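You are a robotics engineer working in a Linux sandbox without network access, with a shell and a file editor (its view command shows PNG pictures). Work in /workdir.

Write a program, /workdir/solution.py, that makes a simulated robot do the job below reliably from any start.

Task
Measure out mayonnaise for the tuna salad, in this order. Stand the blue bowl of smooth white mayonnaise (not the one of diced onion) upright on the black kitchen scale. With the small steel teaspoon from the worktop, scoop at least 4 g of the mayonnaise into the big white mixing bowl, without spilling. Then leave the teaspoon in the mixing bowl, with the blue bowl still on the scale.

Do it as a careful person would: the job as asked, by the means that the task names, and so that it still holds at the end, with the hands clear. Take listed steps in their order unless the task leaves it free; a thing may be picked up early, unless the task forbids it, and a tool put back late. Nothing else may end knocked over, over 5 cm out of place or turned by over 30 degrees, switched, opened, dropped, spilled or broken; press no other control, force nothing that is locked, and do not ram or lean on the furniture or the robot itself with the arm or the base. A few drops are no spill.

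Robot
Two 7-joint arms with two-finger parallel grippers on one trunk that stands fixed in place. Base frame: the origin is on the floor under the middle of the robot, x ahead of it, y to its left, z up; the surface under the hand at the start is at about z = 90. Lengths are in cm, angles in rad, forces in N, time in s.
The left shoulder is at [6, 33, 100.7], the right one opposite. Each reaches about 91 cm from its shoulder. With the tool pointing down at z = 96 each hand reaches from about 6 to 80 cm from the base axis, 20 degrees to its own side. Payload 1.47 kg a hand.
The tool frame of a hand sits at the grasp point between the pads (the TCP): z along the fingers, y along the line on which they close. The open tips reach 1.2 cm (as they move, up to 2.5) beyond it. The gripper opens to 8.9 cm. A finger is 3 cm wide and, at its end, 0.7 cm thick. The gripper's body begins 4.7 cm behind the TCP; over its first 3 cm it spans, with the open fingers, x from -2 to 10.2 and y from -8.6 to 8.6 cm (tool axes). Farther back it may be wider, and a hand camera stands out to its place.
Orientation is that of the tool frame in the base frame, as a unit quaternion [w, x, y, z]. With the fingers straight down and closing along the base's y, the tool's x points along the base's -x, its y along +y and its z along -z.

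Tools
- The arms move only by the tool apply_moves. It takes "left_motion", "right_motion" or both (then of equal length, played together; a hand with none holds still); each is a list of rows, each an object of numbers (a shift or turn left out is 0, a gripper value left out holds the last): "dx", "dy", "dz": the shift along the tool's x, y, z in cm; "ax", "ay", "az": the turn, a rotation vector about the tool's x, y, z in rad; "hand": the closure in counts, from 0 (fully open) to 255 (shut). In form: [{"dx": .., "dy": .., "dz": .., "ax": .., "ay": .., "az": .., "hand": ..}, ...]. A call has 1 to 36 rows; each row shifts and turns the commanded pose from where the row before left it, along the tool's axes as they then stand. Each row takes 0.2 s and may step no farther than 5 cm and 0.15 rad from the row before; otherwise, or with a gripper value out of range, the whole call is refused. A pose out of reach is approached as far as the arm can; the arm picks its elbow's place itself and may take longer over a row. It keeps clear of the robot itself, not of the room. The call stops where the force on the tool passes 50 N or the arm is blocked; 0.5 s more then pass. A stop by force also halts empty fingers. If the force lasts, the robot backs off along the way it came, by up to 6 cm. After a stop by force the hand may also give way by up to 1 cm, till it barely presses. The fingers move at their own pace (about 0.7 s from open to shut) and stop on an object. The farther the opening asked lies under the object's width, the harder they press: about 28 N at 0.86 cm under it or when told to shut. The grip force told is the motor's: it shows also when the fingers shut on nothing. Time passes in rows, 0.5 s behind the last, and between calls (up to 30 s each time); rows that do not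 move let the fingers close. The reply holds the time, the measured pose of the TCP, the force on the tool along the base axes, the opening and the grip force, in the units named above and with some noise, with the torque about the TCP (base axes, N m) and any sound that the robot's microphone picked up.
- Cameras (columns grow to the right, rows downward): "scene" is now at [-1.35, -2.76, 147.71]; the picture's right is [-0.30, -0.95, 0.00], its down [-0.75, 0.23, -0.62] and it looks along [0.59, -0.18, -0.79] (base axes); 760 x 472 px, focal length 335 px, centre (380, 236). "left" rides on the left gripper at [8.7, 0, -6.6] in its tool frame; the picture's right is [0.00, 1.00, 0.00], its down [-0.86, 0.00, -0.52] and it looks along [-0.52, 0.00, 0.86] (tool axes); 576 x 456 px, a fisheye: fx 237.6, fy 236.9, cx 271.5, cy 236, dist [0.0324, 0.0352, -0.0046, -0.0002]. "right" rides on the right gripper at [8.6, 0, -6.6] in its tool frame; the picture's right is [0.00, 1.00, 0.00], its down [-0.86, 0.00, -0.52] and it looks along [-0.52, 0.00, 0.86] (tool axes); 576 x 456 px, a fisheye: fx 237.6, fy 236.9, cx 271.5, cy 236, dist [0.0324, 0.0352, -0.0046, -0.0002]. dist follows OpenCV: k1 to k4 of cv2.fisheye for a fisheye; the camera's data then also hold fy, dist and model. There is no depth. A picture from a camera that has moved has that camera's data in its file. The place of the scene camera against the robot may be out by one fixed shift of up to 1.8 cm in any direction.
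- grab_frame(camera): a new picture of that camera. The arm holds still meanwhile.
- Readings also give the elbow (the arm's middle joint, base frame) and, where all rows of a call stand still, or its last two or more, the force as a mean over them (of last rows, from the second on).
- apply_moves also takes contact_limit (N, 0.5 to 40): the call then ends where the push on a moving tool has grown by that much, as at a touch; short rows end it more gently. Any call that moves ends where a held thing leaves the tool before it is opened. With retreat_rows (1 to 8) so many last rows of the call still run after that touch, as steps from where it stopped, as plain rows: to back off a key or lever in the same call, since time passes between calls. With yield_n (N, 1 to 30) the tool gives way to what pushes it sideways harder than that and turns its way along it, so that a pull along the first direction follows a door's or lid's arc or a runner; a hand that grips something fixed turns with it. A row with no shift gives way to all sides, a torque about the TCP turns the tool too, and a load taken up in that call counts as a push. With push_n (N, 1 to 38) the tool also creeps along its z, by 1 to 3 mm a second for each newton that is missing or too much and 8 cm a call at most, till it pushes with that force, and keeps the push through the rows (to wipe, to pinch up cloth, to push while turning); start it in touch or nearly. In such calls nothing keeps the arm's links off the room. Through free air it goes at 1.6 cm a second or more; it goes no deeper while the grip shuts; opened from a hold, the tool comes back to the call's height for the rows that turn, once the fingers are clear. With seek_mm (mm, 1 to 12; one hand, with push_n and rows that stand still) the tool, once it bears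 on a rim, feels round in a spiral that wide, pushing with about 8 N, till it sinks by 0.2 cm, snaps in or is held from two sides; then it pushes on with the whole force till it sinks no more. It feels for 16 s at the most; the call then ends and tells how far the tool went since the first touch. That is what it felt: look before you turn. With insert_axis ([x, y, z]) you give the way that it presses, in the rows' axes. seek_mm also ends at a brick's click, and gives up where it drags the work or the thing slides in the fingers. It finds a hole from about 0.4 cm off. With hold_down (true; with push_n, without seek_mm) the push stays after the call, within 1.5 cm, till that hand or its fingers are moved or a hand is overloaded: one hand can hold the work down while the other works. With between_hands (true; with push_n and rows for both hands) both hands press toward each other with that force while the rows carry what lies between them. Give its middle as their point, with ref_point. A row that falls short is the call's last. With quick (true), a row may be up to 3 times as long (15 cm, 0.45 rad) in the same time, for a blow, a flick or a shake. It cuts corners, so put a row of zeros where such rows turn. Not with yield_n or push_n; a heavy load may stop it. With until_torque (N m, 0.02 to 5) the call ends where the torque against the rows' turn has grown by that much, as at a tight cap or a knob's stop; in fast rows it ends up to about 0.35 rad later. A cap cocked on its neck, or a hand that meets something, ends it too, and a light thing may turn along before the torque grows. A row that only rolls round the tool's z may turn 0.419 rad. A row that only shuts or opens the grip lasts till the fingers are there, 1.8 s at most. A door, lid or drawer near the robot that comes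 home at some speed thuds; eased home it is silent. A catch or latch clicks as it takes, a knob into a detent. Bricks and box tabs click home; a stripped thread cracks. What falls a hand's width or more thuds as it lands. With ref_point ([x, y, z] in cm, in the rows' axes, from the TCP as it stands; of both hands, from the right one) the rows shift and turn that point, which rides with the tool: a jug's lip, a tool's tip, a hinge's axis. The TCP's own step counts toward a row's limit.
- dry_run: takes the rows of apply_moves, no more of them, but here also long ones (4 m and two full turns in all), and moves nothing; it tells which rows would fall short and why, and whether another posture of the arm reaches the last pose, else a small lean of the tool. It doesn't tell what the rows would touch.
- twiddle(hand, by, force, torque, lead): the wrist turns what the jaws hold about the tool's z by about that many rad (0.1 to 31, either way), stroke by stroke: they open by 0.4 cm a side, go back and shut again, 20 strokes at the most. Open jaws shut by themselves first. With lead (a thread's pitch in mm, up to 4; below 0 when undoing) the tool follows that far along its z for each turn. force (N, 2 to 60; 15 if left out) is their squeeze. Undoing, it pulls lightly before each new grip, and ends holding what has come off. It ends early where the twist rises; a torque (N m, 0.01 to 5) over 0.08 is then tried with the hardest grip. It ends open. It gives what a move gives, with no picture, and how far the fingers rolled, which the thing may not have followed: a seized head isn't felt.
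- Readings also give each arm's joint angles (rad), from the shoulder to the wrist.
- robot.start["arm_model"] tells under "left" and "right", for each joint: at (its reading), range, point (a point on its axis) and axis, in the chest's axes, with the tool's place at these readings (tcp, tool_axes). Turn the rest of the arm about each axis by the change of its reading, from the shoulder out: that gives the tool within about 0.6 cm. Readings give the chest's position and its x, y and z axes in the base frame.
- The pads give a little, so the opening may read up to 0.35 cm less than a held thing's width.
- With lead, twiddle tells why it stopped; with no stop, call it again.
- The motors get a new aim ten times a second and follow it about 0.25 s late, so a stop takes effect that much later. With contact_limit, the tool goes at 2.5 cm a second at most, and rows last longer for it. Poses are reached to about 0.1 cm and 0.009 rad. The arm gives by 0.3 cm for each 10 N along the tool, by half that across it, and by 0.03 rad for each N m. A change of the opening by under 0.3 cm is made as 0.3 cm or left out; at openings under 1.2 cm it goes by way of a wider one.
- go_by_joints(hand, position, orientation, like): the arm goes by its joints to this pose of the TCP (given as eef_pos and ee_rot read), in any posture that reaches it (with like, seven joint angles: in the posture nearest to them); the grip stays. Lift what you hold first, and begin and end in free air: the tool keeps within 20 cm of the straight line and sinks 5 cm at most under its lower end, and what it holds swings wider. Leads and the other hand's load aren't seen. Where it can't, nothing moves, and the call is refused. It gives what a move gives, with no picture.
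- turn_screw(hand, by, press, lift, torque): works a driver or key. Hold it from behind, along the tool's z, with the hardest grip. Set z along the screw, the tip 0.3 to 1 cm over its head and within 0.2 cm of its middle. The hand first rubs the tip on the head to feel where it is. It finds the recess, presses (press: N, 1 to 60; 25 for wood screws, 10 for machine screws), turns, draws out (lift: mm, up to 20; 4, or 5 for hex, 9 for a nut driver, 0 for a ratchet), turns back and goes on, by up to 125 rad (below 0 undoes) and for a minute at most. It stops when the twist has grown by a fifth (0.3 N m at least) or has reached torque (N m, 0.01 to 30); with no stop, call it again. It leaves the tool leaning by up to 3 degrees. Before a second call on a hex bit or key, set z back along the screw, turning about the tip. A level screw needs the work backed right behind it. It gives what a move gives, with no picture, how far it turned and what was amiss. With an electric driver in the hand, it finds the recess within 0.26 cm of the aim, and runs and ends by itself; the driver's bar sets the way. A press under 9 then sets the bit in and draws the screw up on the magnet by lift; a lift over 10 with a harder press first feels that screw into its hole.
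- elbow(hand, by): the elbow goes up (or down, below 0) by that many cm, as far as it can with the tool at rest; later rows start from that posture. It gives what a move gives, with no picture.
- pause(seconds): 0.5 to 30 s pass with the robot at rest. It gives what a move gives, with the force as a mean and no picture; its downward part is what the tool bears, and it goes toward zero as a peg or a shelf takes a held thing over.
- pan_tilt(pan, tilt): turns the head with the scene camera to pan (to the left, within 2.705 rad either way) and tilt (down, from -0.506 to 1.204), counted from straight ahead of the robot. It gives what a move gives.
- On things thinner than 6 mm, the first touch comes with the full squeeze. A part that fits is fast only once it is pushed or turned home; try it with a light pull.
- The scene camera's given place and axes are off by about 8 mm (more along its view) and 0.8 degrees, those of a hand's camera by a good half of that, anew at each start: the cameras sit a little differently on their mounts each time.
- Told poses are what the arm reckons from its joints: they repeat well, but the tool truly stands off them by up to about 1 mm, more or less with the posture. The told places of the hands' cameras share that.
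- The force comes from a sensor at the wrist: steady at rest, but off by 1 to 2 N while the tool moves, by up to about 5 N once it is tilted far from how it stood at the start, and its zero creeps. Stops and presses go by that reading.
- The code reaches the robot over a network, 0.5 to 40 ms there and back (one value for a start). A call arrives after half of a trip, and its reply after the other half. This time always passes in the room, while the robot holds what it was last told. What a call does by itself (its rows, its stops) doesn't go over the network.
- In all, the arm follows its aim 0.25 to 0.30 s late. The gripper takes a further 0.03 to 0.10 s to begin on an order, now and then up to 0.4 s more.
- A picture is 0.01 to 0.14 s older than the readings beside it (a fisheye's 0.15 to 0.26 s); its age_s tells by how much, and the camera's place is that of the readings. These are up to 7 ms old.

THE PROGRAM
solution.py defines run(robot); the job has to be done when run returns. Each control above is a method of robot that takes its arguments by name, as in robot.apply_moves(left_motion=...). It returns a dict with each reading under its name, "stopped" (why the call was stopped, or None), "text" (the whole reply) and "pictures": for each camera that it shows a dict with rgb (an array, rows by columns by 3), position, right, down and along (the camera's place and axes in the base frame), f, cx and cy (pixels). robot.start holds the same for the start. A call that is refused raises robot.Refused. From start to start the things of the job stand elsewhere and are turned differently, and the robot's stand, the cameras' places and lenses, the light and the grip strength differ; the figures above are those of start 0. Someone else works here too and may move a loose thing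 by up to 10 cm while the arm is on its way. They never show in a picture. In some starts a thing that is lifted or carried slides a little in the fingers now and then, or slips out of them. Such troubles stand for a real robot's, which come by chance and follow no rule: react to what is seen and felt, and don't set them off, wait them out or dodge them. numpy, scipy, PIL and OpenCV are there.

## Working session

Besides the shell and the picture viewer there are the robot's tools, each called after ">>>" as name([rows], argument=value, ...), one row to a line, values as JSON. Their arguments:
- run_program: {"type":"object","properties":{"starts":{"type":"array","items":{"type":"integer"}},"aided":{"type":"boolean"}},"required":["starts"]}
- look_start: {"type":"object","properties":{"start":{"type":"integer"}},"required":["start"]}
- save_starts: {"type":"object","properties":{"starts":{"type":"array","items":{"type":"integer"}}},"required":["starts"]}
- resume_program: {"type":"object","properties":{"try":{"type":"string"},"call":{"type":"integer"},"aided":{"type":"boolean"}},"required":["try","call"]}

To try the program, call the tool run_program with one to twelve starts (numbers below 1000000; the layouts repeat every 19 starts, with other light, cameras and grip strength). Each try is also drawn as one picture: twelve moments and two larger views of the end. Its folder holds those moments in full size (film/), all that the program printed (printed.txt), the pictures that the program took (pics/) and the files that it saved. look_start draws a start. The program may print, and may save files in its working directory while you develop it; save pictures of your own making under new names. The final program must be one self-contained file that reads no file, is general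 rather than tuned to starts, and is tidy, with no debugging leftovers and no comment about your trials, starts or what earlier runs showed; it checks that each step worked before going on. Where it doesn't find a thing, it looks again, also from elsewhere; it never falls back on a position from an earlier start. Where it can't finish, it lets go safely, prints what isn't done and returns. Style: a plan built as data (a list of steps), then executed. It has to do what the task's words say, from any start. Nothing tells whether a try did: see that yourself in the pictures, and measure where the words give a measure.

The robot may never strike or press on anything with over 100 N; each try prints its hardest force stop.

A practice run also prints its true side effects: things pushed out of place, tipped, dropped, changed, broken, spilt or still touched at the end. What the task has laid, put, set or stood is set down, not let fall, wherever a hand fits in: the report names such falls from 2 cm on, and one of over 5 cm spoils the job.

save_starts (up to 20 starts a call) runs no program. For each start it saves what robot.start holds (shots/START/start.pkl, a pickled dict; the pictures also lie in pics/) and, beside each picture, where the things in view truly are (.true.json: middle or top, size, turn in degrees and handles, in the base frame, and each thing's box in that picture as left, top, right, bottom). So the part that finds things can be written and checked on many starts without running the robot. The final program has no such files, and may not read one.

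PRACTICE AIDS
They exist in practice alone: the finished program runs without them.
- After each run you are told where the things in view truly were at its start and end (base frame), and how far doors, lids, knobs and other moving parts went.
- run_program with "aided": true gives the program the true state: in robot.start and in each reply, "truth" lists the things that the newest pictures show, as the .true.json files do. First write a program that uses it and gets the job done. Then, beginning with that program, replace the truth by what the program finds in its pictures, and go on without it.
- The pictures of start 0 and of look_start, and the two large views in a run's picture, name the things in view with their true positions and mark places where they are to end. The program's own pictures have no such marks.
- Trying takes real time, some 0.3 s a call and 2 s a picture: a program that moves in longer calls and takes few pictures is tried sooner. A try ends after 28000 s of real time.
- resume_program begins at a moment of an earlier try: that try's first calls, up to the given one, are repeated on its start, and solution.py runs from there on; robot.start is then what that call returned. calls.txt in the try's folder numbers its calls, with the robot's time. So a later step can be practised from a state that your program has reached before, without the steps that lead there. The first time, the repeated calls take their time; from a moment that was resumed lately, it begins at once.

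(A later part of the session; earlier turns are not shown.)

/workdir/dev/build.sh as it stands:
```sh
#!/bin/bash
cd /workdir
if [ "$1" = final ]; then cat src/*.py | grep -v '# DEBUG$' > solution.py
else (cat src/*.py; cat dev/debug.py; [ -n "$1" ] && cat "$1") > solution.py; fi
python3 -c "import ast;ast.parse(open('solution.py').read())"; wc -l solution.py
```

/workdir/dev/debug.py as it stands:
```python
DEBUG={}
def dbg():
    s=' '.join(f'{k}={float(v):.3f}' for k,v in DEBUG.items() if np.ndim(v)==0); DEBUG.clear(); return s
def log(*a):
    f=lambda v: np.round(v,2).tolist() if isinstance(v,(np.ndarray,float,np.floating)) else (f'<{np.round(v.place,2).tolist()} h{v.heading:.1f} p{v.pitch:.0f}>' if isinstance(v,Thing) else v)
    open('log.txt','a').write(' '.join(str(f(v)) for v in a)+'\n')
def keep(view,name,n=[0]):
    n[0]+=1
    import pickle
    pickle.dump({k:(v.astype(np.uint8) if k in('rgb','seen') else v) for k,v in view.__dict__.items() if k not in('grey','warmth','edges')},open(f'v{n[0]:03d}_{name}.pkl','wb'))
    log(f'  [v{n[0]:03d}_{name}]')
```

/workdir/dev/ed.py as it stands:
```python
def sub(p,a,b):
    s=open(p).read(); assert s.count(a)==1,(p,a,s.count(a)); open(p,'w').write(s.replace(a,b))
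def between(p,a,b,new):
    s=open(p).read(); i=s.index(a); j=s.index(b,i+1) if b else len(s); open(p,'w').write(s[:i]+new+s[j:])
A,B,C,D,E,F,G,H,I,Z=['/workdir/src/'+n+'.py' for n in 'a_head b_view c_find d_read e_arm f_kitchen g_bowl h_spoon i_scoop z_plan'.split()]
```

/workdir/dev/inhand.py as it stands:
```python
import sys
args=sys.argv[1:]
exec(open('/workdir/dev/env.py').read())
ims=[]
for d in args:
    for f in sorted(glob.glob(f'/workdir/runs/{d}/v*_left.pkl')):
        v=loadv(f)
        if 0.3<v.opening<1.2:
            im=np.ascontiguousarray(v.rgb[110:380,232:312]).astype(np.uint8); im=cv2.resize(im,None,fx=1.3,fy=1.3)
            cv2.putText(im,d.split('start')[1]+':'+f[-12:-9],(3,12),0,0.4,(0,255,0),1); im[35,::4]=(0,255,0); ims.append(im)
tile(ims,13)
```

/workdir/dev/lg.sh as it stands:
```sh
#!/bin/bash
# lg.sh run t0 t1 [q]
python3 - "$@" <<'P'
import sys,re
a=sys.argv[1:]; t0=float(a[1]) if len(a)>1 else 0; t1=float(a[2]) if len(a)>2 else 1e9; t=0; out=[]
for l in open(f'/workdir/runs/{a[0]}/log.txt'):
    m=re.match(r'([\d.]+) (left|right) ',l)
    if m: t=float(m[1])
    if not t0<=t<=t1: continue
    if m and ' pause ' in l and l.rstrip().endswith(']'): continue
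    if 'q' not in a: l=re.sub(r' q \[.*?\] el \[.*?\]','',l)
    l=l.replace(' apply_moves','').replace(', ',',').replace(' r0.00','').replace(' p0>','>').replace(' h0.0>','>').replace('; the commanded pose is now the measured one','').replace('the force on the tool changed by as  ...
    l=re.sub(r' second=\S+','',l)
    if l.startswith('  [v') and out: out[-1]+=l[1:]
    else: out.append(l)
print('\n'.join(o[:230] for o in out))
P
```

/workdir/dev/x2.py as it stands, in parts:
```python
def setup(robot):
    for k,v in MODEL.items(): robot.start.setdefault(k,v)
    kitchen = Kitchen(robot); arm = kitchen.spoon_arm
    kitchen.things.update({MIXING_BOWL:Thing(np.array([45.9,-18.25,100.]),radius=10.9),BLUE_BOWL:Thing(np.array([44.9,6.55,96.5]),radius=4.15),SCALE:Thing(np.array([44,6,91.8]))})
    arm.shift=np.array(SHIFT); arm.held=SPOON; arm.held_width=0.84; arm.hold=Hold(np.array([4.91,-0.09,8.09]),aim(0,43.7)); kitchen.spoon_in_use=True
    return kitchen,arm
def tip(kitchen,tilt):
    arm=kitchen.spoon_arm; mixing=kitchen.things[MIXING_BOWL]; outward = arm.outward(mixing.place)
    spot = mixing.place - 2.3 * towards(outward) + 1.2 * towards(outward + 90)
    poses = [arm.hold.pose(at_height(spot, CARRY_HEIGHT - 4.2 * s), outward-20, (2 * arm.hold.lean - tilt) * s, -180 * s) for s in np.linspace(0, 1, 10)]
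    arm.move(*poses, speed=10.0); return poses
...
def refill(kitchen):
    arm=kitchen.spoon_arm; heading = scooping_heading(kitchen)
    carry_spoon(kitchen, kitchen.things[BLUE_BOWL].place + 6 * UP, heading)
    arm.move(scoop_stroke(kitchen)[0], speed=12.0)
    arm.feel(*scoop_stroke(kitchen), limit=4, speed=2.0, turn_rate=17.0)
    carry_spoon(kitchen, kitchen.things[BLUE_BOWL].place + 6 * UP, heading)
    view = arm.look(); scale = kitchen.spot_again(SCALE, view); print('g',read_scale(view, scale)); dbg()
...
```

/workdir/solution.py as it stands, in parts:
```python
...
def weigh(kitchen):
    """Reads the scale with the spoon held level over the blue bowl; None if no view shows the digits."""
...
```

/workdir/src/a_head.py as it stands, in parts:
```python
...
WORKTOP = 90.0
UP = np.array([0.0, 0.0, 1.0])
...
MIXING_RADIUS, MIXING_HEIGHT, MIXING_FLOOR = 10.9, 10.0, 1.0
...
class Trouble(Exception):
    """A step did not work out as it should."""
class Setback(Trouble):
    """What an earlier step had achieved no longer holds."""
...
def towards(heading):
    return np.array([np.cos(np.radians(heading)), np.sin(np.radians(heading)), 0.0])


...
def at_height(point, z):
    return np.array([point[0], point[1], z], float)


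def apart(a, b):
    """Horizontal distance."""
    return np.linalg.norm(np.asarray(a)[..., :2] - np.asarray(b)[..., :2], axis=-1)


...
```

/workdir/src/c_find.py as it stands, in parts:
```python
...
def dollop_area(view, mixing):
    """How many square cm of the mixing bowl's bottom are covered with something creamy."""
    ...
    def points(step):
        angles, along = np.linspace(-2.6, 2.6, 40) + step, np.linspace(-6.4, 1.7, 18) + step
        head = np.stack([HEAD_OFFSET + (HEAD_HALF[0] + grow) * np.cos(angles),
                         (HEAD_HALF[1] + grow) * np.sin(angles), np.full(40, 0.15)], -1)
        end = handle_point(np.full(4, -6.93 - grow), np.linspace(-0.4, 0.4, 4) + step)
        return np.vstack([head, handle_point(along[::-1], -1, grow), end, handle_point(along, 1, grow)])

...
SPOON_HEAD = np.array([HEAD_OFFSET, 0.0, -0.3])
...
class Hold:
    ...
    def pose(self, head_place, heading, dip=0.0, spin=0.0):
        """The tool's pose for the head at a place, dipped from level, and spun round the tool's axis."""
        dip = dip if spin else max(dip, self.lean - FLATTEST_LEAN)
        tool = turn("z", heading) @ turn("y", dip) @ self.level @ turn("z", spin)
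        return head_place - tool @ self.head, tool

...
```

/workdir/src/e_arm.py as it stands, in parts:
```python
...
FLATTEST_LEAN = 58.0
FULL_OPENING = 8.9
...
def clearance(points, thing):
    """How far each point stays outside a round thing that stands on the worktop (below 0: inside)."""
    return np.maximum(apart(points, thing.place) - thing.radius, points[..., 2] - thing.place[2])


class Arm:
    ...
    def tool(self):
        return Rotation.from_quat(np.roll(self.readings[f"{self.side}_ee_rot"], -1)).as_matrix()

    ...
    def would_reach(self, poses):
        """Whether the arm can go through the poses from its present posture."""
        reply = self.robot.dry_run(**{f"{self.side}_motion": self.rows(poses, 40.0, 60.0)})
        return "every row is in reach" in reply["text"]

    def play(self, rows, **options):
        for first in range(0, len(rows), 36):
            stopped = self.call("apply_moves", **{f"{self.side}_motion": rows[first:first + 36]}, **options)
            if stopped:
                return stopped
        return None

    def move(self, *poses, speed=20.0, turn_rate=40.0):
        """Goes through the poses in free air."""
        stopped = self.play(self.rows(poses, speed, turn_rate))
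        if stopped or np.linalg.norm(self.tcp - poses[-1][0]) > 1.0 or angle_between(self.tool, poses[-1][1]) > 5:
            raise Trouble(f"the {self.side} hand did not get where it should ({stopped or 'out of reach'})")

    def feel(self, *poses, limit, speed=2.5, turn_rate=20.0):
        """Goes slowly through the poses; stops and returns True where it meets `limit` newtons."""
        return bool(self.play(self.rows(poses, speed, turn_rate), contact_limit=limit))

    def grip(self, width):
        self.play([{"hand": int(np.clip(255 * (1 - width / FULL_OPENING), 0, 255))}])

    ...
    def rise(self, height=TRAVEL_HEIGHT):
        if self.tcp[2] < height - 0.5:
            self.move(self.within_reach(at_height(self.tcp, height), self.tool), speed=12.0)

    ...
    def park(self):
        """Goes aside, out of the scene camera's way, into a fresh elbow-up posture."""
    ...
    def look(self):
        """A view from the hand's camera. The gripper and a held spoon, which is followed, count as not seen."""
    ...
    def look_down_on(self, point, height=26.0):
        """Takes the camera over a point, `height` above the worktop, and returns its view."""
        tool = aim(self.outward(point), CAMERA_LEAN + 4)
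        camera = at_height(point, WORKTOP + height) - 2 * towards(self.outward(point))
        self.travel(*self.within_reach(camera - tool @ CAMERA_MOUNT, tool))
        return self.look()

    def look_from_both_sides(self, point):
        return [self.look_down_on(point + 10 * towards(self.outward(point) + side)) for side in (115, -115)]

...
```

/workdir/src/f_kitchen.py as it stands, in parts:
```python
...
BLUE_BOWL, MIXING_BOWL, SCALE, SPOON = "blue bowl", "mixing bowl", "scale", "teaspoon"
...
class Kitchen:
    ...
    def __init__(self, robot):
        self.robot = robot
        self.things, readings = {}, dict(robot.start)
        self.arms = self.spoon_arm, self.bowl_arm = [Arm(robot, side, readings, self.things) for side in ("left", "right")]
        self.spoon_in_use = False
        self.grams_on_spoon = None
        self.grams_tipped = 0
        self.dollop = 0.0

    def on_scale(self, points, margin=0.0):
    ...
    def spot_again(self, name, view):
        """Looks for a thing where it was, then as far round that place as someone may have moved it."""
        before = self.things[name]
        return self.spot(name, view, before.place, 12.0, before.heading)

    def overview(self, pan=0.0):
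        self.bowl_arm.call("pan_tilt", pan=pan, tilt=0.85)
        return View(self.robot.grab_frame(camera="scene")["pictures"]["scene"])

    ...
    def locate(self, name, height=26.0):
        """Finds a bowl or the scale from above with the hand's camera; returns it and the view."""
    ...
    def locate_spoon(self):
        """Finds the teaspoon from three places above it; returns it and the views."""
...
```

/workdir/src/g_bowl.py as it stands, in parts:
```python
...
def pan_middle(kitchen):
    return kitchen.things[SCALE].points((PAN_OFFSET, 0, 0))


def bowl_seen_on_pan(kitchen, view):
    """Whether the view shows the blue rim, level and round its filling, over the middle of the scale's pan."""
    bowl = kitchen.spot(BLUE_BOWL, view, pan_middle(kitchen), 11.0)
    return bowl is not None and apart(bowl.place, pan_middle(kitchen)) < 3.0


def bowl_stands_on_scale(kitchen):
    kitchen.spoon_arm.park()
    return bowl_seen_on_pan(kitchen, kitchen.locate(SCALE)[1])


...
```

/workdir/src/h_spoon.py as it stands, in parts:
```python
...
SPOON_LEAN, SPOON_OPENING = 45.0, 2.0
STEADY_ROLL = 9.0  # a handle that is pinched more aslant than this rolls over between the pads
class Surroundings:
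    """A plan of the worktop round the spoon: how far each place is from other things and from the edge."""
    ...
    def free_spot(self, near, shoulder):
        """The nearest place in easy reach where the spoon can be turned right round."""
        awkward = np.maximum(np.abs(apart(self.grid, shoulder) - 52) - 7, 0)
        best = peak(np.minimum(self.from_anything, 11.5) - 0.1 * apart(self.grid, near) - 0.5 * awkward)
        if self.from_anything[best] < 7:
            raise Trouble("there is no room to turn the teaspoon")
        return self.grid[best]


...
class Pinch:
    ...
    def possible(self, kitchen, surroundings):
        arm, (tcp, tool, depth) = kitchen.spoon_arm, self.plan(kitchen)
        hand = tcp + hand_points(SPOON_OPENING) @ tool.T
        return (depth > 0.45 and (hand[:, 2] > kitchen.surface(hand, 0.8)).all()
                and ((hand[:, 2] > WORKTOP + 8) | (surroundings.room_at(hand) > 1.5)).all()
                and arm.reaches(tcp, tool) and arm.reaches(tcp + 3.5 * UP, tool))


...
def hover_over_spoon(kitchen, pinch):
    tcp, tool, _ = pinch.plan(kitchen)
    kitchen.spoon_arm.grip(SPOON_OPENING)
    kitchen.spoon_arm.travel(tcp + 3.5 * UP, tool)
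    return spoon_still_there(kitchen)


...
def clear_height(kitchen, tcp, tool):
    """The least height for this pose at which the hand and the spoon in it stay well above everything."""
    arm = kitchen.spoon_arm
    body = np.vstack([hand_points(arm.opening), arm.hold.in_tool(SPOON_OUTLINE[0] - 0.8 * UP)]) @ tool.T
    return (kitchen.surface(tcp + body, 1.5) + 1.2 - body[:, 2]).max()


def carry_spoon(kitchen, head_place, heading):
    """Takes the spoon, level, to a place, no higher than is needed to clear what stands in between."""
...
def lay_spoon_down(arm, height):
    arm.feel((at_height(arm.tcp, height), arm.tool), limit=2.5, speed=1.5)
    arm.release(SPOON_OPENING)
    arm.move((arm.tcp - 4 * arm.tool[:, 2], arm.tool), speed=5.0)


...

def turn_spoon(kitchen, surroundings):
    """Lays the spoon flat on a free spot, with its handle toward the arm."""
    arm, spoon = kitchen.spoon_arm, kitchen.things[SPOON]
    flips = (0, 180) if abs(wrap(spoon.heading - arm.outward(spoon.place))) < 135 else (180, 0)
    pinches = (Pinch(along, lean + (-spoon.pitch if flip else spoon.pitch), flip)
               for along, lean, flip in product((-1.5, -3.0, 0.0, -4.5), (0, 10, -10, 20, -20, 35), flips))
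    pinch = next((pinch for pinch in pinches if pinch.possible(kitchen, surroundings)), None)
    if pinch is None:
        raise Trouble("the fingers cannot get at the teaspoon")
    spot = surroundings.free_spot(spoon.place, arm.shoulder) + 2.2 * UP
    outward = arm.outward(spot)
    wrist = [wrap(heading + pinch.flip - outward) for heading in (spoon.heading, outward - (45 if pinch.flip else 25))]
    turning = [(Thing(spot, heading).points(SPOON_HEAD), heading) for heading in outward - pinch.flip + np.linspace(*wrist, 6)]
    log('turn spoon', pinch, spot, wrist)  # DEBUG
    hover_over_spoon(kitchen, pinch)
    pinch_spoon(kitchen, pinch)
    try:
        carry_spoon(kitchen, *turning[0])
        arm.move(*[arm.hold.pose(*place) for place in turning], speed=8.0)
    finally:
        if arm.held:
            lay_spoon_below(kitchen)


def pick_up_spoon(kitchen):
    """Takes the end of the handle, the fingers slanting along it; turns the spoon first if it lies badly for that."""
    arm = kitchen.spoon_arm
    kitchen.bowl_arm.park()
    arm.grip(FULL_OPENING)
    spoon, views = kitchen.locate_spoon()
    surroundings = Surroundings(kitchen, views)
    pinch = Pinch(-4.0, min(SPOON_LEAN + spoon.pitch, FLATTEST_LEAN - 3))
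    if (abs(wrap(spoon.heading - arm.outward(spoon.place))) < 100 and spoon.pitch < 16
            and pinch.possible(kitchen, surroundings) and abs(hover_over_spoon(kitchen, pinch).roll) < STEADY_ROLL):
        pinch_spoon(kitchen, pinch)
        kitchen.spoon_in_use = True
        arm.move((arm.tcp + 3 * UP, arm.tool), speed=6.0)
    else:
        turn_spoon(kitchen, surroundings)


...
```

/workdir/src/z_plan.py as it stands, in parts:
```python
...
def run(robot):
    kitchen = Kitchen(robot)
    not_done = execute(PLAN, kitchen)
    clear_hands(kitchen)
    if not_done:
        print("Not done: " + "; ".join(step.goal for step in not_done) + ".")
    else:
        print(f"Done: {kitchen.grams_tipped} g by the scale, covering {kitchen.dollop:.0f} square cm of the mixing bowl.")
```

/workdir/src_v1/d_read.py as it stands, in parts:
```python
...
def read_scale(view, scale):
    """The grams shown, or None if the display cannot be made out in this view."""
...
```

>>> resume_program(try="014_start11", call=105, aided=true)

```text
start 11: the program ran to its end; ended at 257 s after 59 calls; force stops 0; side effects: teaspoon is still touched; picture: runs/015_start11/film.png
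truly, at the start (base frame, cm): mayonnaise bowl middle [69.4, -3.5, 92.3], turned -90.0 degrees; kitchen scale pan top [45.8, 6.0, 91.8], turned -90.0 degrees; teaspoon middle [40.2, 22.0, 90.7], turned -7.0 degrees; mixing bowl middle [46.0, -18.0, 95.0], turned -90.0 degrees; kitchen scale middle [44.0, 6.0, 90.9], turned -90.0 degrees; kitchen scale tare button middle [35.4, 0.5, 91.9], slid to -0.0 (shut 0.0, open 0.2); gherkin piece middle [62.9, 9.1, 92.9], turned -108.0 degrees; gherkin bowl middle [63.5, 9.3, 92.0], turned -90.0 degrees; gherkin piece middle [64.5, 8.1, 92.6], turned -119.0 degrees; anchovy fillet middle [61.5, 0.9, 91.2], turned -91.0 degrees; anchovy fillet middle [62.4, 2.6, 91.4], turned -90.0 degrees; anchovy dish middle [62.9, 1.5, 91.1], turned -90.0 degrees; anchovy fillet middle [62.9, 0.9, 91.2], turned -93.0 degrees; anchovy fillet middle [63.4, 2.8, 91.1], turned -90.0 degrees; anchovy fillet middle [63.3, 1.8, 91.3], turned -88.0 degrees; chilli sauce dish middle [69.2, 9.4, 95.7], turned -90.0 degrees
truly, at the end (base frame, cm): mayonnaise bowl middle [45.0, 6.5, 94.1], turned -89.0 degrees; kitchen scale pan top [45.8, 6.0, 91.8], turned -90.0 degrees; teaspoon middle [44.2, -11.4, 102.4], turned -72.0 degrees; mixing bowl middle [46.0, -18.0, 95.0], turned -90.0 degrees; kitchen scale tare button middle [35.4, 0.5, 91.9], slid to -0.0 (shut 0.0, open 0.2); kitchen scale middle [44.0, 6.0, 90.9], turned -90.0 degrees; anchovy fillet middle [60.1, 2.5, 91.3], turned -97.0 degrees; anchovy fillet middle [61.5, 0.9, 91.2], turned -91.0 degrees; anchovy fillet middle [62.1, -0.6, 90.7], turned -98.0 degrees; anchovy fillet middle [62.4, 2.6, 91.4], turned -90.0 degrees; anchovy dish middle [62.9, 1.5, 91.1], turned -90.0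 degrees; anchovy fillet middle [62.9, 0.9, 91.2], turned -93.0 degrees; anchovy fillet middle [63.4, 0.6, 91.4], turned -90.0 degrees; anchovy fillet middle [63.6, 0.2, 90.9], turned -93.0 degrees; anchovy fillet middle [63.3, 1.8, 91.3], turned -88.0 degrees; anchovy fillet middle [63.4, 2.8, 91.1], turned -90.0 degrees
truly, parts that move: kitchen scale tare button slides from 0 (shut) to 2 (open) mm: -0 at the start, -0 to -0 on the way, -0 at the end
None 155.0
None 158.2
None 162.3
g 202
None 197.6
None 200.9
None 205.0
g 199
None 241.3
None 244.6
None 248.6
```

```bash
cd /workdir && python3 dev/inhand.py 015_start11; dev/lg.sh 015_start11 0 195 q | grep -v hold | cut -c1-200
```

```text
151.8 L[44.62,-12.98,107.27] F [1.7,0.9,-0.3] w 0.84 q [-0.52,-0.11,1.31,2.07,1.0,0.5,1.96] el [7.0,28.0,130.0] [v001_left]
155.0 L[44.75,-12.99,107.29] F [1.5,0.8,-0.1] w 0.84 q [-0.53,-0.1,1.32,2.06,0.99,0.5,1.96] el [7.0,28.0,130.0] [v002_left]
158.2 L[44.63,-13.01,107.28] F [1.8,0.5,-0.5] w 0.84 q [-0.56,-0.12,1.35,2.06,1.02,0.51,1.95] el [7.0,27.0,130.0] [v003_left]
162.3 L[44.67,-13.03,107.3] F [1.2,0.8,0.0] w 0.84 q [-0.59,-0.13,1.36,2.06,1.03,0.52,1.95] el [6.0,27.0,130.0] [v004_left]
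169.4 L[42.55,-6.98,104.84] F [1.0,0.6,-0.1] w 0.84 q [-0.01,-0.23,0.72,2.24,1.0,0.6,-1.23] el [3.0,29.0,130.0] [v005_left]
173.8 L[39.98,14.31,104.84] F [1.3,0.5,-0.5] w 0.84 q [-0.08,-0.78,0.31,2.67,1.04,0.9,-1.36] el [-11.0,30.0,125.0]
175.8 L[42.39,10.68,108.45] F [0.1,-0.8,0.0] w 0.84 q [-0.37,-0.06,0.92,1.72,-0.01,1.61,-0.45] el [9.0,30.0,130.0]
182.9 L[40.1,14.09,100.53] F [1.4,0.5,-0.2] w 0.84 q [-0.01,-0.72,0.31,2.74,1.14,0.76,-1.45] el [-10.0,31.0,126.0]
184.5 L[39.96,14.36,104.83] F [1.1,0.3,-0.4] w 0.84 q [-0.06,-0.78,0.29,2.67,1.03,0.89,-1.35] el [-11.0,30.0,125.0] [v006_left]
spot scale <[43.85,6.05,91.8] h-1.1> score=0.677 edge=1.344
193.5 L[43.49,-13.45,107.59] F [1.2,0.3,0.2] w 0.84 q [-0.45,-0.11,1.25,2.05,0.88,0.54,1.84] el [7.0,28.0,130.0]
194.5 L[44.61,-13.2,107.44] F [1.1,0.8,-0.3] w 0.84 q [-0.5,-0.05,1.3,2.04,0.82,0.52,2.09] el [8.0,29.0,130.0]
```

View /workdir/tmp/m.png

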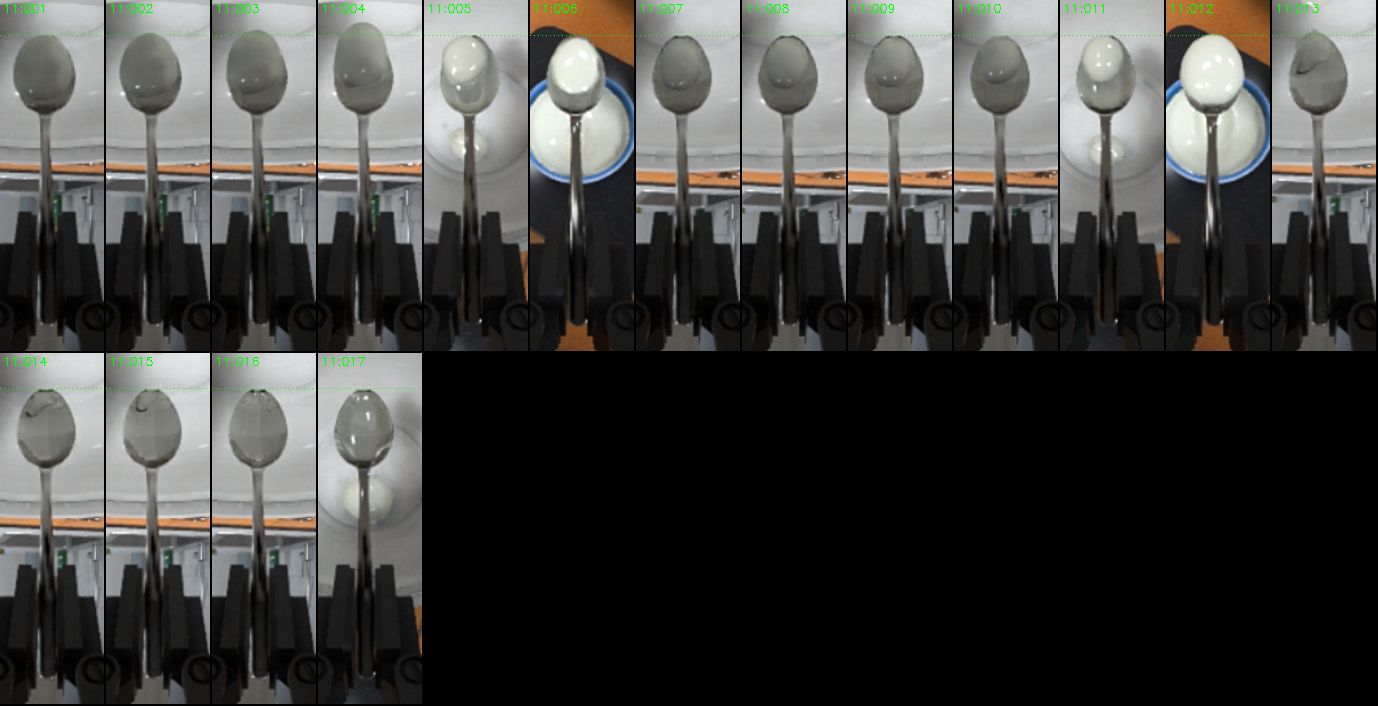

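```bash
cd /workdir
cat > tmp/r.py <<'P'
def shake(arm,vec,n):
    u, d = (dict(zip(("dx", "dy", "dz"), map(float, s * np.asarray(vec) @ arm.tool))) for s in (1, -1))
    t=arm.readings['time_s']; print(arm.play([u, d] * n + [{}] * 2, quick=True),round(arm.readings['time_s']-t,1),end='; ')
def run(robot):
    kitchen,arm=setup(robot)
    for k in range(3):
        poses=tip(kitchen,100); arm.look()
        for i in range(3): shake(arm,(0,0,14),8); arm.look()
        arm.move(*poses[-2::-1], speed=10.0); arm.look()
        if k<2: refill(kitchen)
P
cat dev/m11.py dev/x2.py tmp/r.py > tmp/x.py; dev/build.sh tmp/x.py
```

```text
1571 solution.py
```

>>> resume_program(try="014_start11", call=105)

```text
start 11: the program ran to its end; ended at 273 s after 59 calls; force stops 0; side effects: teaspoon is still touched; picture: runs/016_start11/film.png
truly, at the start (base frame, cm): mayonnaise bowl middle [69.4, -3.5, 92.3], turned -90.0 degrees; kitchen scale pan top [45.8, 6.0, 91.8], turned -90.0 degrees; teaspoon middle [40.2, 22.0, 90.7], turned -7.0 degrees; mixing bowl middle [46.0, -18.0, 95.0], turned -90.0 degrees; kitchen scale middle [44.0, 6.0, 90.9], turned -90.0 degrees; kitchen scale tare button middle [35.4, 0.5, 91.9], slid to -0.0 (shut 0.0, open 0.2); gherkin piece middle [62.9, 9.1, 92.9], turned -108.0 degrees; gherkin bowl middle [63.5, 9.3, 92.0], turned -90.0 degrees; gherkin piece middle [64.5, 8.1, 92.6], turned -119.0 degrees; anchovy fillet middle [61.5, 0.9, 91.2], turned -91.0 degrees; anchovy fillet middle [62.4, 2.6, 91.4], turned -90.0 degrees; anchovy dish middle [62.9, 1.5, 91.1], turned -90.0 degrees; anchovy fillet middle [62.9, 0.9, 91.2], turned -93.0 degrees; anchovy fillet middle [63.4, 2.8, 91.1], turned -90.0 degrees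; anchovy fillet middle [63.3, 1.8, 91.3], turned -88.0 degrees; chilli sauce dish middle [69.2, 9.4, 95.7], turned -90.0 degrees
truly, at the end (base frame, cm): mayonnaise bowl middle [45.0, 6.5, 94.1], turned -89.0 degrees; kitchen scale pan top [45.8, 6.0, 91.8], turned -90.0 degrees; teaspoon middle [44.1, -11.4, 102.6], turned -72.0 degrees; mixing bowl middle [46.0, -18.0, 95.0], turned -90.0 degrees; kitchen scale tare button middle [35.4, 0.5, 91.9], slid to -0.0 (shut 0.0, open 0.2); kitchen scale middle [44.0, 6.0, 90.9], turned -90.0 degrees; anchovy fillet middle [60.1, 2.5, 91.3], turned -97.0 degrees; anchovy fillet middle [61.5, 0.9, 91.2], turned -91.0 degrees; anchovy fillet middle [62.1, -0.6, 90.7], turned -98.0 degrees; anchovy fillet middle [62.4, 2.6, 91.4], turned -90.0 degrees; anchovy dish middle [62.9, 1.5, 91.1], turned -90.0 degrees; anchovy fillet middle [62.9, 0.9, 91.2], turned -93.0 degrees; anchovy fillet middle [63.4, 0.6, 91.4], turned -90.0 degrees; anchovy fillet middle [63.6, 0.2, 90.9], turned -93.0 degrees; anchovy fillet middle [63.3, 1.8, 91.3], turned -88.0 degrees; anchovy fillet middle [63.4, 2.8, 91.1], turned -90.0 degrees
truly, parts that move: kitchen scale tare button slides from 0 (shut) to 2 (open) mm: -0 at the start, -0 to -0 on the way, -0 at the end
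None 4.3; None 4.3; None 4.3; g 199
None 4.3; None 5.1; None 4.3; g 196
None 4.3; None 4.4; None 4.3;
```

```bash
cd /workdir && sed -i 's/v.rgb\[110:380,232:312\]/v.rgb[110:260,232:312]/; s/tile(ims,13)/tile(ims,17)/; s/fx=1.3,fy=1.3/fx=1.1,fy=1.1/; s/ im\[35,::4\]=(0,255,0);//' dev/inhand.py; python3 dev/inhand.py 016_start11
cat > tmp/r2.py <<'P'
def run(robot):
    kitchen,arm=setup(robot)
    for k in range(3):
        poses=tip(kitchen,100); arm.look()
        for i in range(3):
            u, d = (dict(zip(("dx", "dy", "dz"), map(float, s * 14.5 * arm.tool[2]))) for s in (1, -1))
            t=arm.readings['time_s']; print(arm.play([u, u, d, d] * 2 + [u,d,{},{}], quick=True),round(arm.readings['time_s']-t,1),end='; ')
            arm.look()
        arm.move(*poses[-2::-1], speed=10.0); arm.look()
        if k<2: refill(kitchen)
P
cat dev/m11.py dev/x2.py tmp/r.py tmp/r2.py > tmp/x.py; dev/build.sh tmp/x.py
```

```text
1581 solution.py
```

View /workdir/tmp/m.png

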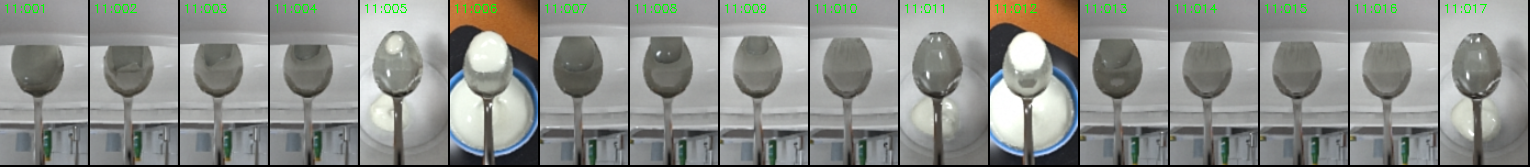

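>>> resume_program(try="014_start11", call=105)

```text
start 11: the program ran to its end; ended at 265 s after 59 calls; force stops 0; side effects: teaspoon is still touched; picture: runs/017_start11/film.png
truly, at the start (base frame, cm): mayonnaise bowl middle [69.4, -3.5, 92.3], turned -90.0 degrees; kitchen scale pan top [45.8, 6.0, 91.8], turned -90.0 degrees; teaspoon middle [40.2, 22.0, 90.7], turned -7.0 degrees; mixing bowl middle [46.0, -18.0, 95.0], turned -90.0 degrees; kitchen scale middle [44.0, 6.0, 90.9], turned -90.0 degrees; kitchen scale tare button middle [35.4, 0.5, 91.9], slid to -0.0 (shut 0.0, open 0.2); gherkin piece middle [62.9, 9.1, 92.9], turned -108.0 degrees; gherkin bowl middle [63.5, 9.3, 92.0], turned -90.0 degrees; gherkin piece middle [64.5, 8.1, 92.6], turned -119.0 degrees; anchovy fillet middle [61.5, 0.9, 91.2], turned -91.0 degrees; anchovy fillet middle [62.4, 2.6, 91.4], turned -90.0 degrees; anchovy dish middle [62.9, 1.5, 91.1], turned -90.0 degrees; anchovy fillet middle [62.9, 0.9, 91.2], turned -93.0 degrees; anchovy fillet middle [63.4, 2.8, 91.1], turned -90.0 degrees; anchovy fillet middle [63.3, 1.8, 91.3], turned -88.0 degrees; chilli sauce dish middle [69.2, 9.4, 95.7], turned -90.0 degrees
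truly, at the end (base frame, cm): mayonnaise bowl middle [45.0, 6.5, 94.1], turned -89.0 degrees; kitchen scale pan top [45.8, 6.0, 91.8], turned -90.0 degrees; teaspoon middle [44.2, -11.3, 102.5], turned -72.0 degrees; mixing bowl middle [46.0, -18.0, 95.0], turned -90.0 degrees; kitchen scale tare button middle [35.4, 0.5, 91.9], slid to -0.0 (shut 0.0, open 0.2); kitchen scale middle [44.0, 6.0, 90.9], turned -90.0 degrees; anchovy fillet middle [60.1, 2.5, 91.3], turned -97.0 degrees; anchovy fillet middle [61.5, 0.9, 91.2], turned -91.0 degrees; anchovy fillet middle [62.1, -0.6, 90.7], turned -98.0 degrees; anchovy fillet middle [62.4, 2.6, 91.4], turned -90.0 degrees; anchovy dish middle [62.9, 1.5, 91.1], turned -90.0 degrees; anchovy fillet middle [62.9, 0.9, 91.2], turned -93.0 degrees; anchovy fillet middle [63.4, 0.6, 91.4], turned -90.0 degrees; anchovy fillet middle [63.6, 0.2, 90.9], turned -93.0 degrees; anchovy fillet middle [63.3, 1.8, 91.3], turned -88.0 degrees; anchovy fillet middle [63.4, 2.8, 91.1], turned -90.0 degrees
truly, parts that move: kitchen scale tare button slides from 0 (shut) to 2 (open) mm: -0 at the start, -0 to -0 on the way, -0 at the end
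None 3.4; None 3.3; None 3.4; g 201
None 3.3; None 3.3; None 3.4; g 194
None 3.5; None 4.1; None 3.4;
```

```bash
cd /workdir; python3 dev/inhand.py 017_start11
```

```text
(no output)
```

View /workdir/tmp/m.png

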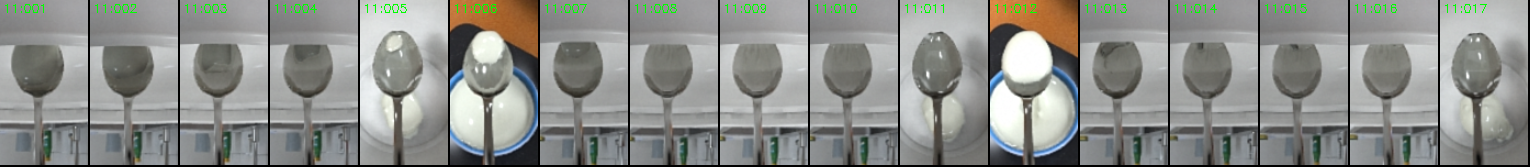

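```bash
cd /workdir && cat > src/i_scoop.py <<'P'
# ---------------------------------------------------------------------------- scooping

GRAMS_WANTED = 4
GRAMS_SPARE = 3  # for what stays on the spoon and for the display's rounding
DOLLOP_WANTED = 8.5  # square cm
CARRY_HEIGHT = WORKTOP + MIXING_HEIGHT + 2.5
SWIVEL = -21.0  # off the arm's line, which keeps the wrist away from its stop and its straight posture
# The spoon's head through the blue bowl: cm forward of its middle, cm over its rim, degrees of dip.
SCOOP_STROKE = ((-1.4, 3.0, 55), (-1.4, 0.5, 55), (-1.3, -1.8, 55), (0.3, -2.2, 30), (0.5, -0.6, 15), (0.4, 1.8, 0))


def scoop_stroke(kitchen):
    arm, bowl = kitchen.spoon_arm, kitchen.things[BLUE_BOWL]
    heading = arm.outward(bowl.place) + SWIVEL
    return [arm.hold.pose(bowl.place + forward * towards(heading) + over * UP, heading, dip)
            for forward, over, dip in SCOOP_STROKE]


def look_into_blue_bowl(kitchen):
    if not bowl_seen_on_pan(kitchen, kitchen.spoon_arm.look()):
        raise Setback("the blue bowl is no longer on the middle of the scale")


def fill_spoon(kitchen):
    """Draws the spoon through the mayonnaise, lifts it well clear, and reads the scale."""
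    arm, bowl = kitchen.spoon_arm, kitchen.things[BLUE_BOWL]
    heading = arm.outward(bowl.place) + SWIVEL
    carry_spoon(kitchen, bowl.place - 7.5 * towards(heading) + 2.5 * UP, heading)
    look_into_blue_bowl(kitchen)
    arm.move(scoop_stroke(kitchen)[0], speed=12.0)
    look_into_blue_bowl(kitchen)
    stroke = scoop_stroke(kitchen)
    kitchen.spoon_loaded = True
    if arm.feel(*stroke, limit=4, speed=2.0, turn_rate=17.0):
        arm.move((arm.tcp + 4.5 * UP, arm.tool), stroke[-1], speed=3.0, turn_rate=17.0)
    for swivel in (0, -25, 10):
        carry_spoon(kitchen, at_height(kitchen.things[BLUE_BOWL].place, CARRY_HEIGHT), heading + swivel)
        if kitchen.weigh(arm.look()):
            break


def carry_spoon_over_mixing_bowl(kitchen):
    arm = kitchen.spoon_arm
    for _ in range(3):
        place = kitchen.things[MIXING_BOWL].place
        outward = arm.outward(place)
        carry_spoon(kitchen, at_height(place - 4 * towards(outward), CARRY_HEIGHT), outward + SWIVEL)
        mixing = kitchen.spot_again(MIXING_BOWL, arm.look())
        if not mixing:
            arm.park()
            kitchen.locate(MIXING_BOWL, 32.0)
            kitchen.bowl_arm.park()
        elif apart(mixing.place, place) < 2.5:
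            return mixing
    raise Trouble("the mixing bowl is no longer where it was")


def tipping_poses(kitchen, mixing):
    """From level to just past upright in the mixing bowl, by a half turn of the wrist that the arm can make."""
    arm = kitchen.spoon_arm
    outward = arm.outward(mixing.place)
    dip = arm.hold.lean - np.clip(100 - arm.hold.lean, SPOON_LEAN, FLATTEST_LEAN)
    for short, swivel in product((2.3, 4.0, 5.5), (SWIVEL, SWIVEL / 2)):
        spot = mixing.place - short * towards(outward) + 1.2 * towards(outward + 90)
        poses = [arm.hold.pose(at_height(spot, CARRY_HEIGHT - 4.3 * share), outward + swivel, dip * share, -180 * share)
                 for share in np.linspace(0, 1, 10)]
        poses = [(at_height(tcp, max(tcp[2], clear_height(kitchen, tcp, tool))), tool) for tcp, tool in poses]
        if arm.would_reach(poses):
            log('tipping', short, swivel)  # DEBUG
            return poses
    raise Trouble("the mixing bowl is out of reach")


def look_at_dollop(kitchen, view):
    kitchen.spot_again(MIXING_BOWL, view)
    kitchen.dollop, kitchen.spoon_loaded = dollop_area(view, kitchen.things[MIXING_BOWL]), False
    log('dollop', kitchen.dollop); DEBUG.clear()  # DEBUG


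def empty_spoon(kitchen):
    """Shakes the mayonnaise off the upright spoon and looks at what lies below."""
    arm = kitchen.spoon_arm
    mixing = carry_spoon_over_mixing_bowl(kitchen)
    poses = tipping_poses(kitchen, mixing)
    arm.move(*poses, speed=10.0)
    up, down = (dict(zip(("dx", "dy", "dz"), map(float, rise * arm.tool[2]))) for rise in (14, -14))
    for _ in range(2):
        arm.play([up, down] * 10 + [{}] * 2, quick=True)
    aside = 4.5 * towards(arm.outward(mixing.place) - 120)
    arm.move(*poses[-2::-1], (poses[0][0] + aside, poses[0][1]), speed=10.0)
    look_at_dollop(kitchen, arm.look())


def scoop_mayonnaise(kitchen):
    arm = kitchen.spoon_arm
    if not arm.held:
        raise Setback("the teaspoon has to be picked up again")
    kitchen.bowl_arm.park()
    try:
        if not kitchen.spoon_loaded:
            fill_spoon(kitchen)
        empty_spoon(kitchen)
    finally:
        if kitchen.spoon_loaded and not arm.held:
            look_at_dollop(kitchen, arm.look_down_on(kitchen.things[MIXING_BOWL].place))


def enough_scooped(kitchen):
    """The scale and the dollop's size both say so, or one of them by a wide margin."""
    shares = kitchen.grams_taken / (GRAMS_WANTED + GRAMS_SPARE), kitchen.dollop / DOLLOP_WANTED
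    return not kitchen.spoon_loaded and (min(shares) >= 1 or max(shares) >= 2.5)


def leave_spoon(kitchen):
    """Rests the spoon's head on the mixing bowl's bottom, its handle close over the wall, and lets go."""
    arm = kitchen.spoon_arm
    if not arm.held:
        raise Setback("the teaspoon has to be picked up again")
    mixing = carry_spoon_over_mixing_bowl(kitchen)
    heading = arm.outward(mixing.place)
    head_place = at_height(mixing.place + 2.2 * towards(heading - 15), WORKTOP + MIXING_FLOOR + 0.8)
    tcp, tool = arm.hold.pose(head_place, heading, 26.0)
    arm.move((tcp + 6 * UP - 1.5 * towards(heading), tool), (tcp + 2.5 * UP, tool), speed=8.0)
    arm.look()
    tcp, tool = arm.hold.pose(head_place, heading, 26.0)
    arm.move((tcp + 2 * UP, tool), speed=8.0)
    lay_spoon_down(arm, tcp[2])


def spoon_lies_in_mixing_bowl(kitchen):
    if kitchen.spoon_arm.held:
        return False
    kitchen.spoon_arm.rise()
    kitchen.spoon_arm.grip(FULL_OPENING)
    spoon, views = kitchen.locate_spoon()
    mixing = kitchen.spot_again(MIXING_BOWL, views[0])
    return mixing is not None and clearance(spoon.points(SPOON_HEAD), mixing) < -3


P
python3 - <<'P'
exec(open('dev/ed.py').read())
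sub(F,'''        self.spoon_in_use = False
        self.grams_on_spoon = None
        self.grams_tipped = 0
        self.dollop = 0.0
''','''        self.spoon_in_use = self.spoon_loaded = False
        self.weights = []
        self.dollop = 0.0

    @property
    def grams_taken(self):
        return self.weights[0] - self.weights[-1] if self.weights else 0
''')
sub(F,'''    def overview(self''','''    def weigh(self, view):
        """Notes and returns what the scale shows, if the view makes it out."""
        scale = self.spot_again(SCALE, view)
        grams = scale and read_scale(view, scale)
        log('weight', grams, dbg())  # DEBUG
        if grams:
            self.weights.append(grams)
        return grams

    def overview(self''')
between(G,'def bowl_seen_on_pan','def bowl_stands_on_scale','''def bowl_seen_on_pan(kitchen, view):
    """Whether the view shows the blue rim, level and round its filling, over the middle of the pan; weighs it if so."""
    bowl = kitchen.spot(BLUE_BOWL, view, pan_middle(kitchen), 11.0)
    if not bowl or apart(bowl.place, pan_middle(kitchen)) > 3.0:
        return False
    kitchen.weigh(view)
    return True


''')
sub(Z,"{kitchen.grams_tipped} g by the scale","{kitchen.grams_taken} g by the scale")
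sub(H,'''        """The nearest place in easy reach where the spoon can be turned right round."""''','''        """The nearest place in easy reach where the spoon can be turned right round, or None."""''')
sub(H,'''        if self.from_anything[best] < 7:
            raise Trouble("there is no room to turn the teaspoon")
        return self.grid[best]
''','''        return self.grid[best] if self.from_anything[best] > 7 and awkward[best] < 6 else None
''')
sub(H,'''def turn_spoon(kitchen, surroundings):
    """Lays the spoon flat on a free spot, with its handle toward the arm."""
    arm, spoon = kitchen.spoon_arm, kitchen.things[SPOON]
''','''def room_to_turn(kitchen, views):
    """The spoon's surroundings and a free spot in them; looks ahead of the arm as well if these views show none."""
    arm = kitchen.spoon_arm
    for aside in (None, -8, 10):
        if aside is not None:
            views = views + arm.look_from_both_sides(arm.shoulder + (48, aside, 0))
        surroundings = Surroundings(kitchen, views)
        spot = surroundings.free_spot(kitchen.things[SPOON].place, arm.shoulder)
        if spot is not None:
            return surroundings, spot + 2.2 * UP
    raise Trouble("there is no room to turn the teaspoon")


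def turn_spoon(kitchen, surroundings, spot):
    """Lays the spoon flat under the free spot, with its handle toward the arm."""
    arm, spoon = kitchen.spoon_arm, kitchen.things[SPOON]
''')
sub(H,"    spot = surroundings.free_spot(spoon.place, arm.shoulder) + 2.2 * UP\n","")
sub(H,"        turn_spoon(kitchen, surroundings)\n","        turn_spoon(kitchen, *room_to_turn(kitchen, views))\n")
sub(H,"    surroundings = Surroundings(kitchen, views)\n    pinch = Pinch","    pinch = Pinch")
sub(H,"""            and pinch.possible(kitchen, surroundings) and abs(hover_over_spoon(kitchen, pinch).roll) < STEADY_ROLL):""","""            and pinch.possible(kitchen, Surroundings(kitchen, views))
            and abs(hover_over_spoon(kitchen, pinch).roll) < STEADY_ROLL):""")
P
cat > dev/sum.sh <<'P'
#!/bin/bash
# one-paragraph digest per run dir
for d in /workdir/runs/$1_*; do python3 - $d <<'Q'
import sys,re
o=[]
for l in open(sys.argv[1]+'/log.txt'):
    if l.startswith('find spoon'): m=re.search(r'like=(\S+) next=(\S+)',l); o.append(f"sp{'X' if 'None' in l else ''}{m[1][1:4]}/{m[2][1:4]}")
    elif l.startswith('refit'): m=re.search(r'(\S+) match=(\S+)',l); o.append(f"rf{m[2][1:4]}r{m[1].split('.')[0]}")
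    elif l.startswith('weight'): o.append('w'+l.split()[1])
    elif l.startswith('dollop'): o.append('D'+l.split()[1])
    elif l.startswith('tipping'): o.append('tip'+','.join(l.split()[1:]))
    elif l.startswith('turn spoon'): o.append('TURN')
    elif l.startswith('   hold'): o.append('h'+l.split()[-1].split('.')[0])
    elif l.startswith('TROUBLE'): o.append('!'+l[8:].strip()[4:44]+'!')
    elif 'spot' in l and 'None' in l: o.append('no-'+l.split()[1])
    elif 'changed by' in l: o.append('touch')
print(sys.argv[1].split('/')[-1][4:],' '.join(o))
Q
done
P
chmod +x dev/sum.sh; dev/build.sh
```

```text
1547 solution.py
```

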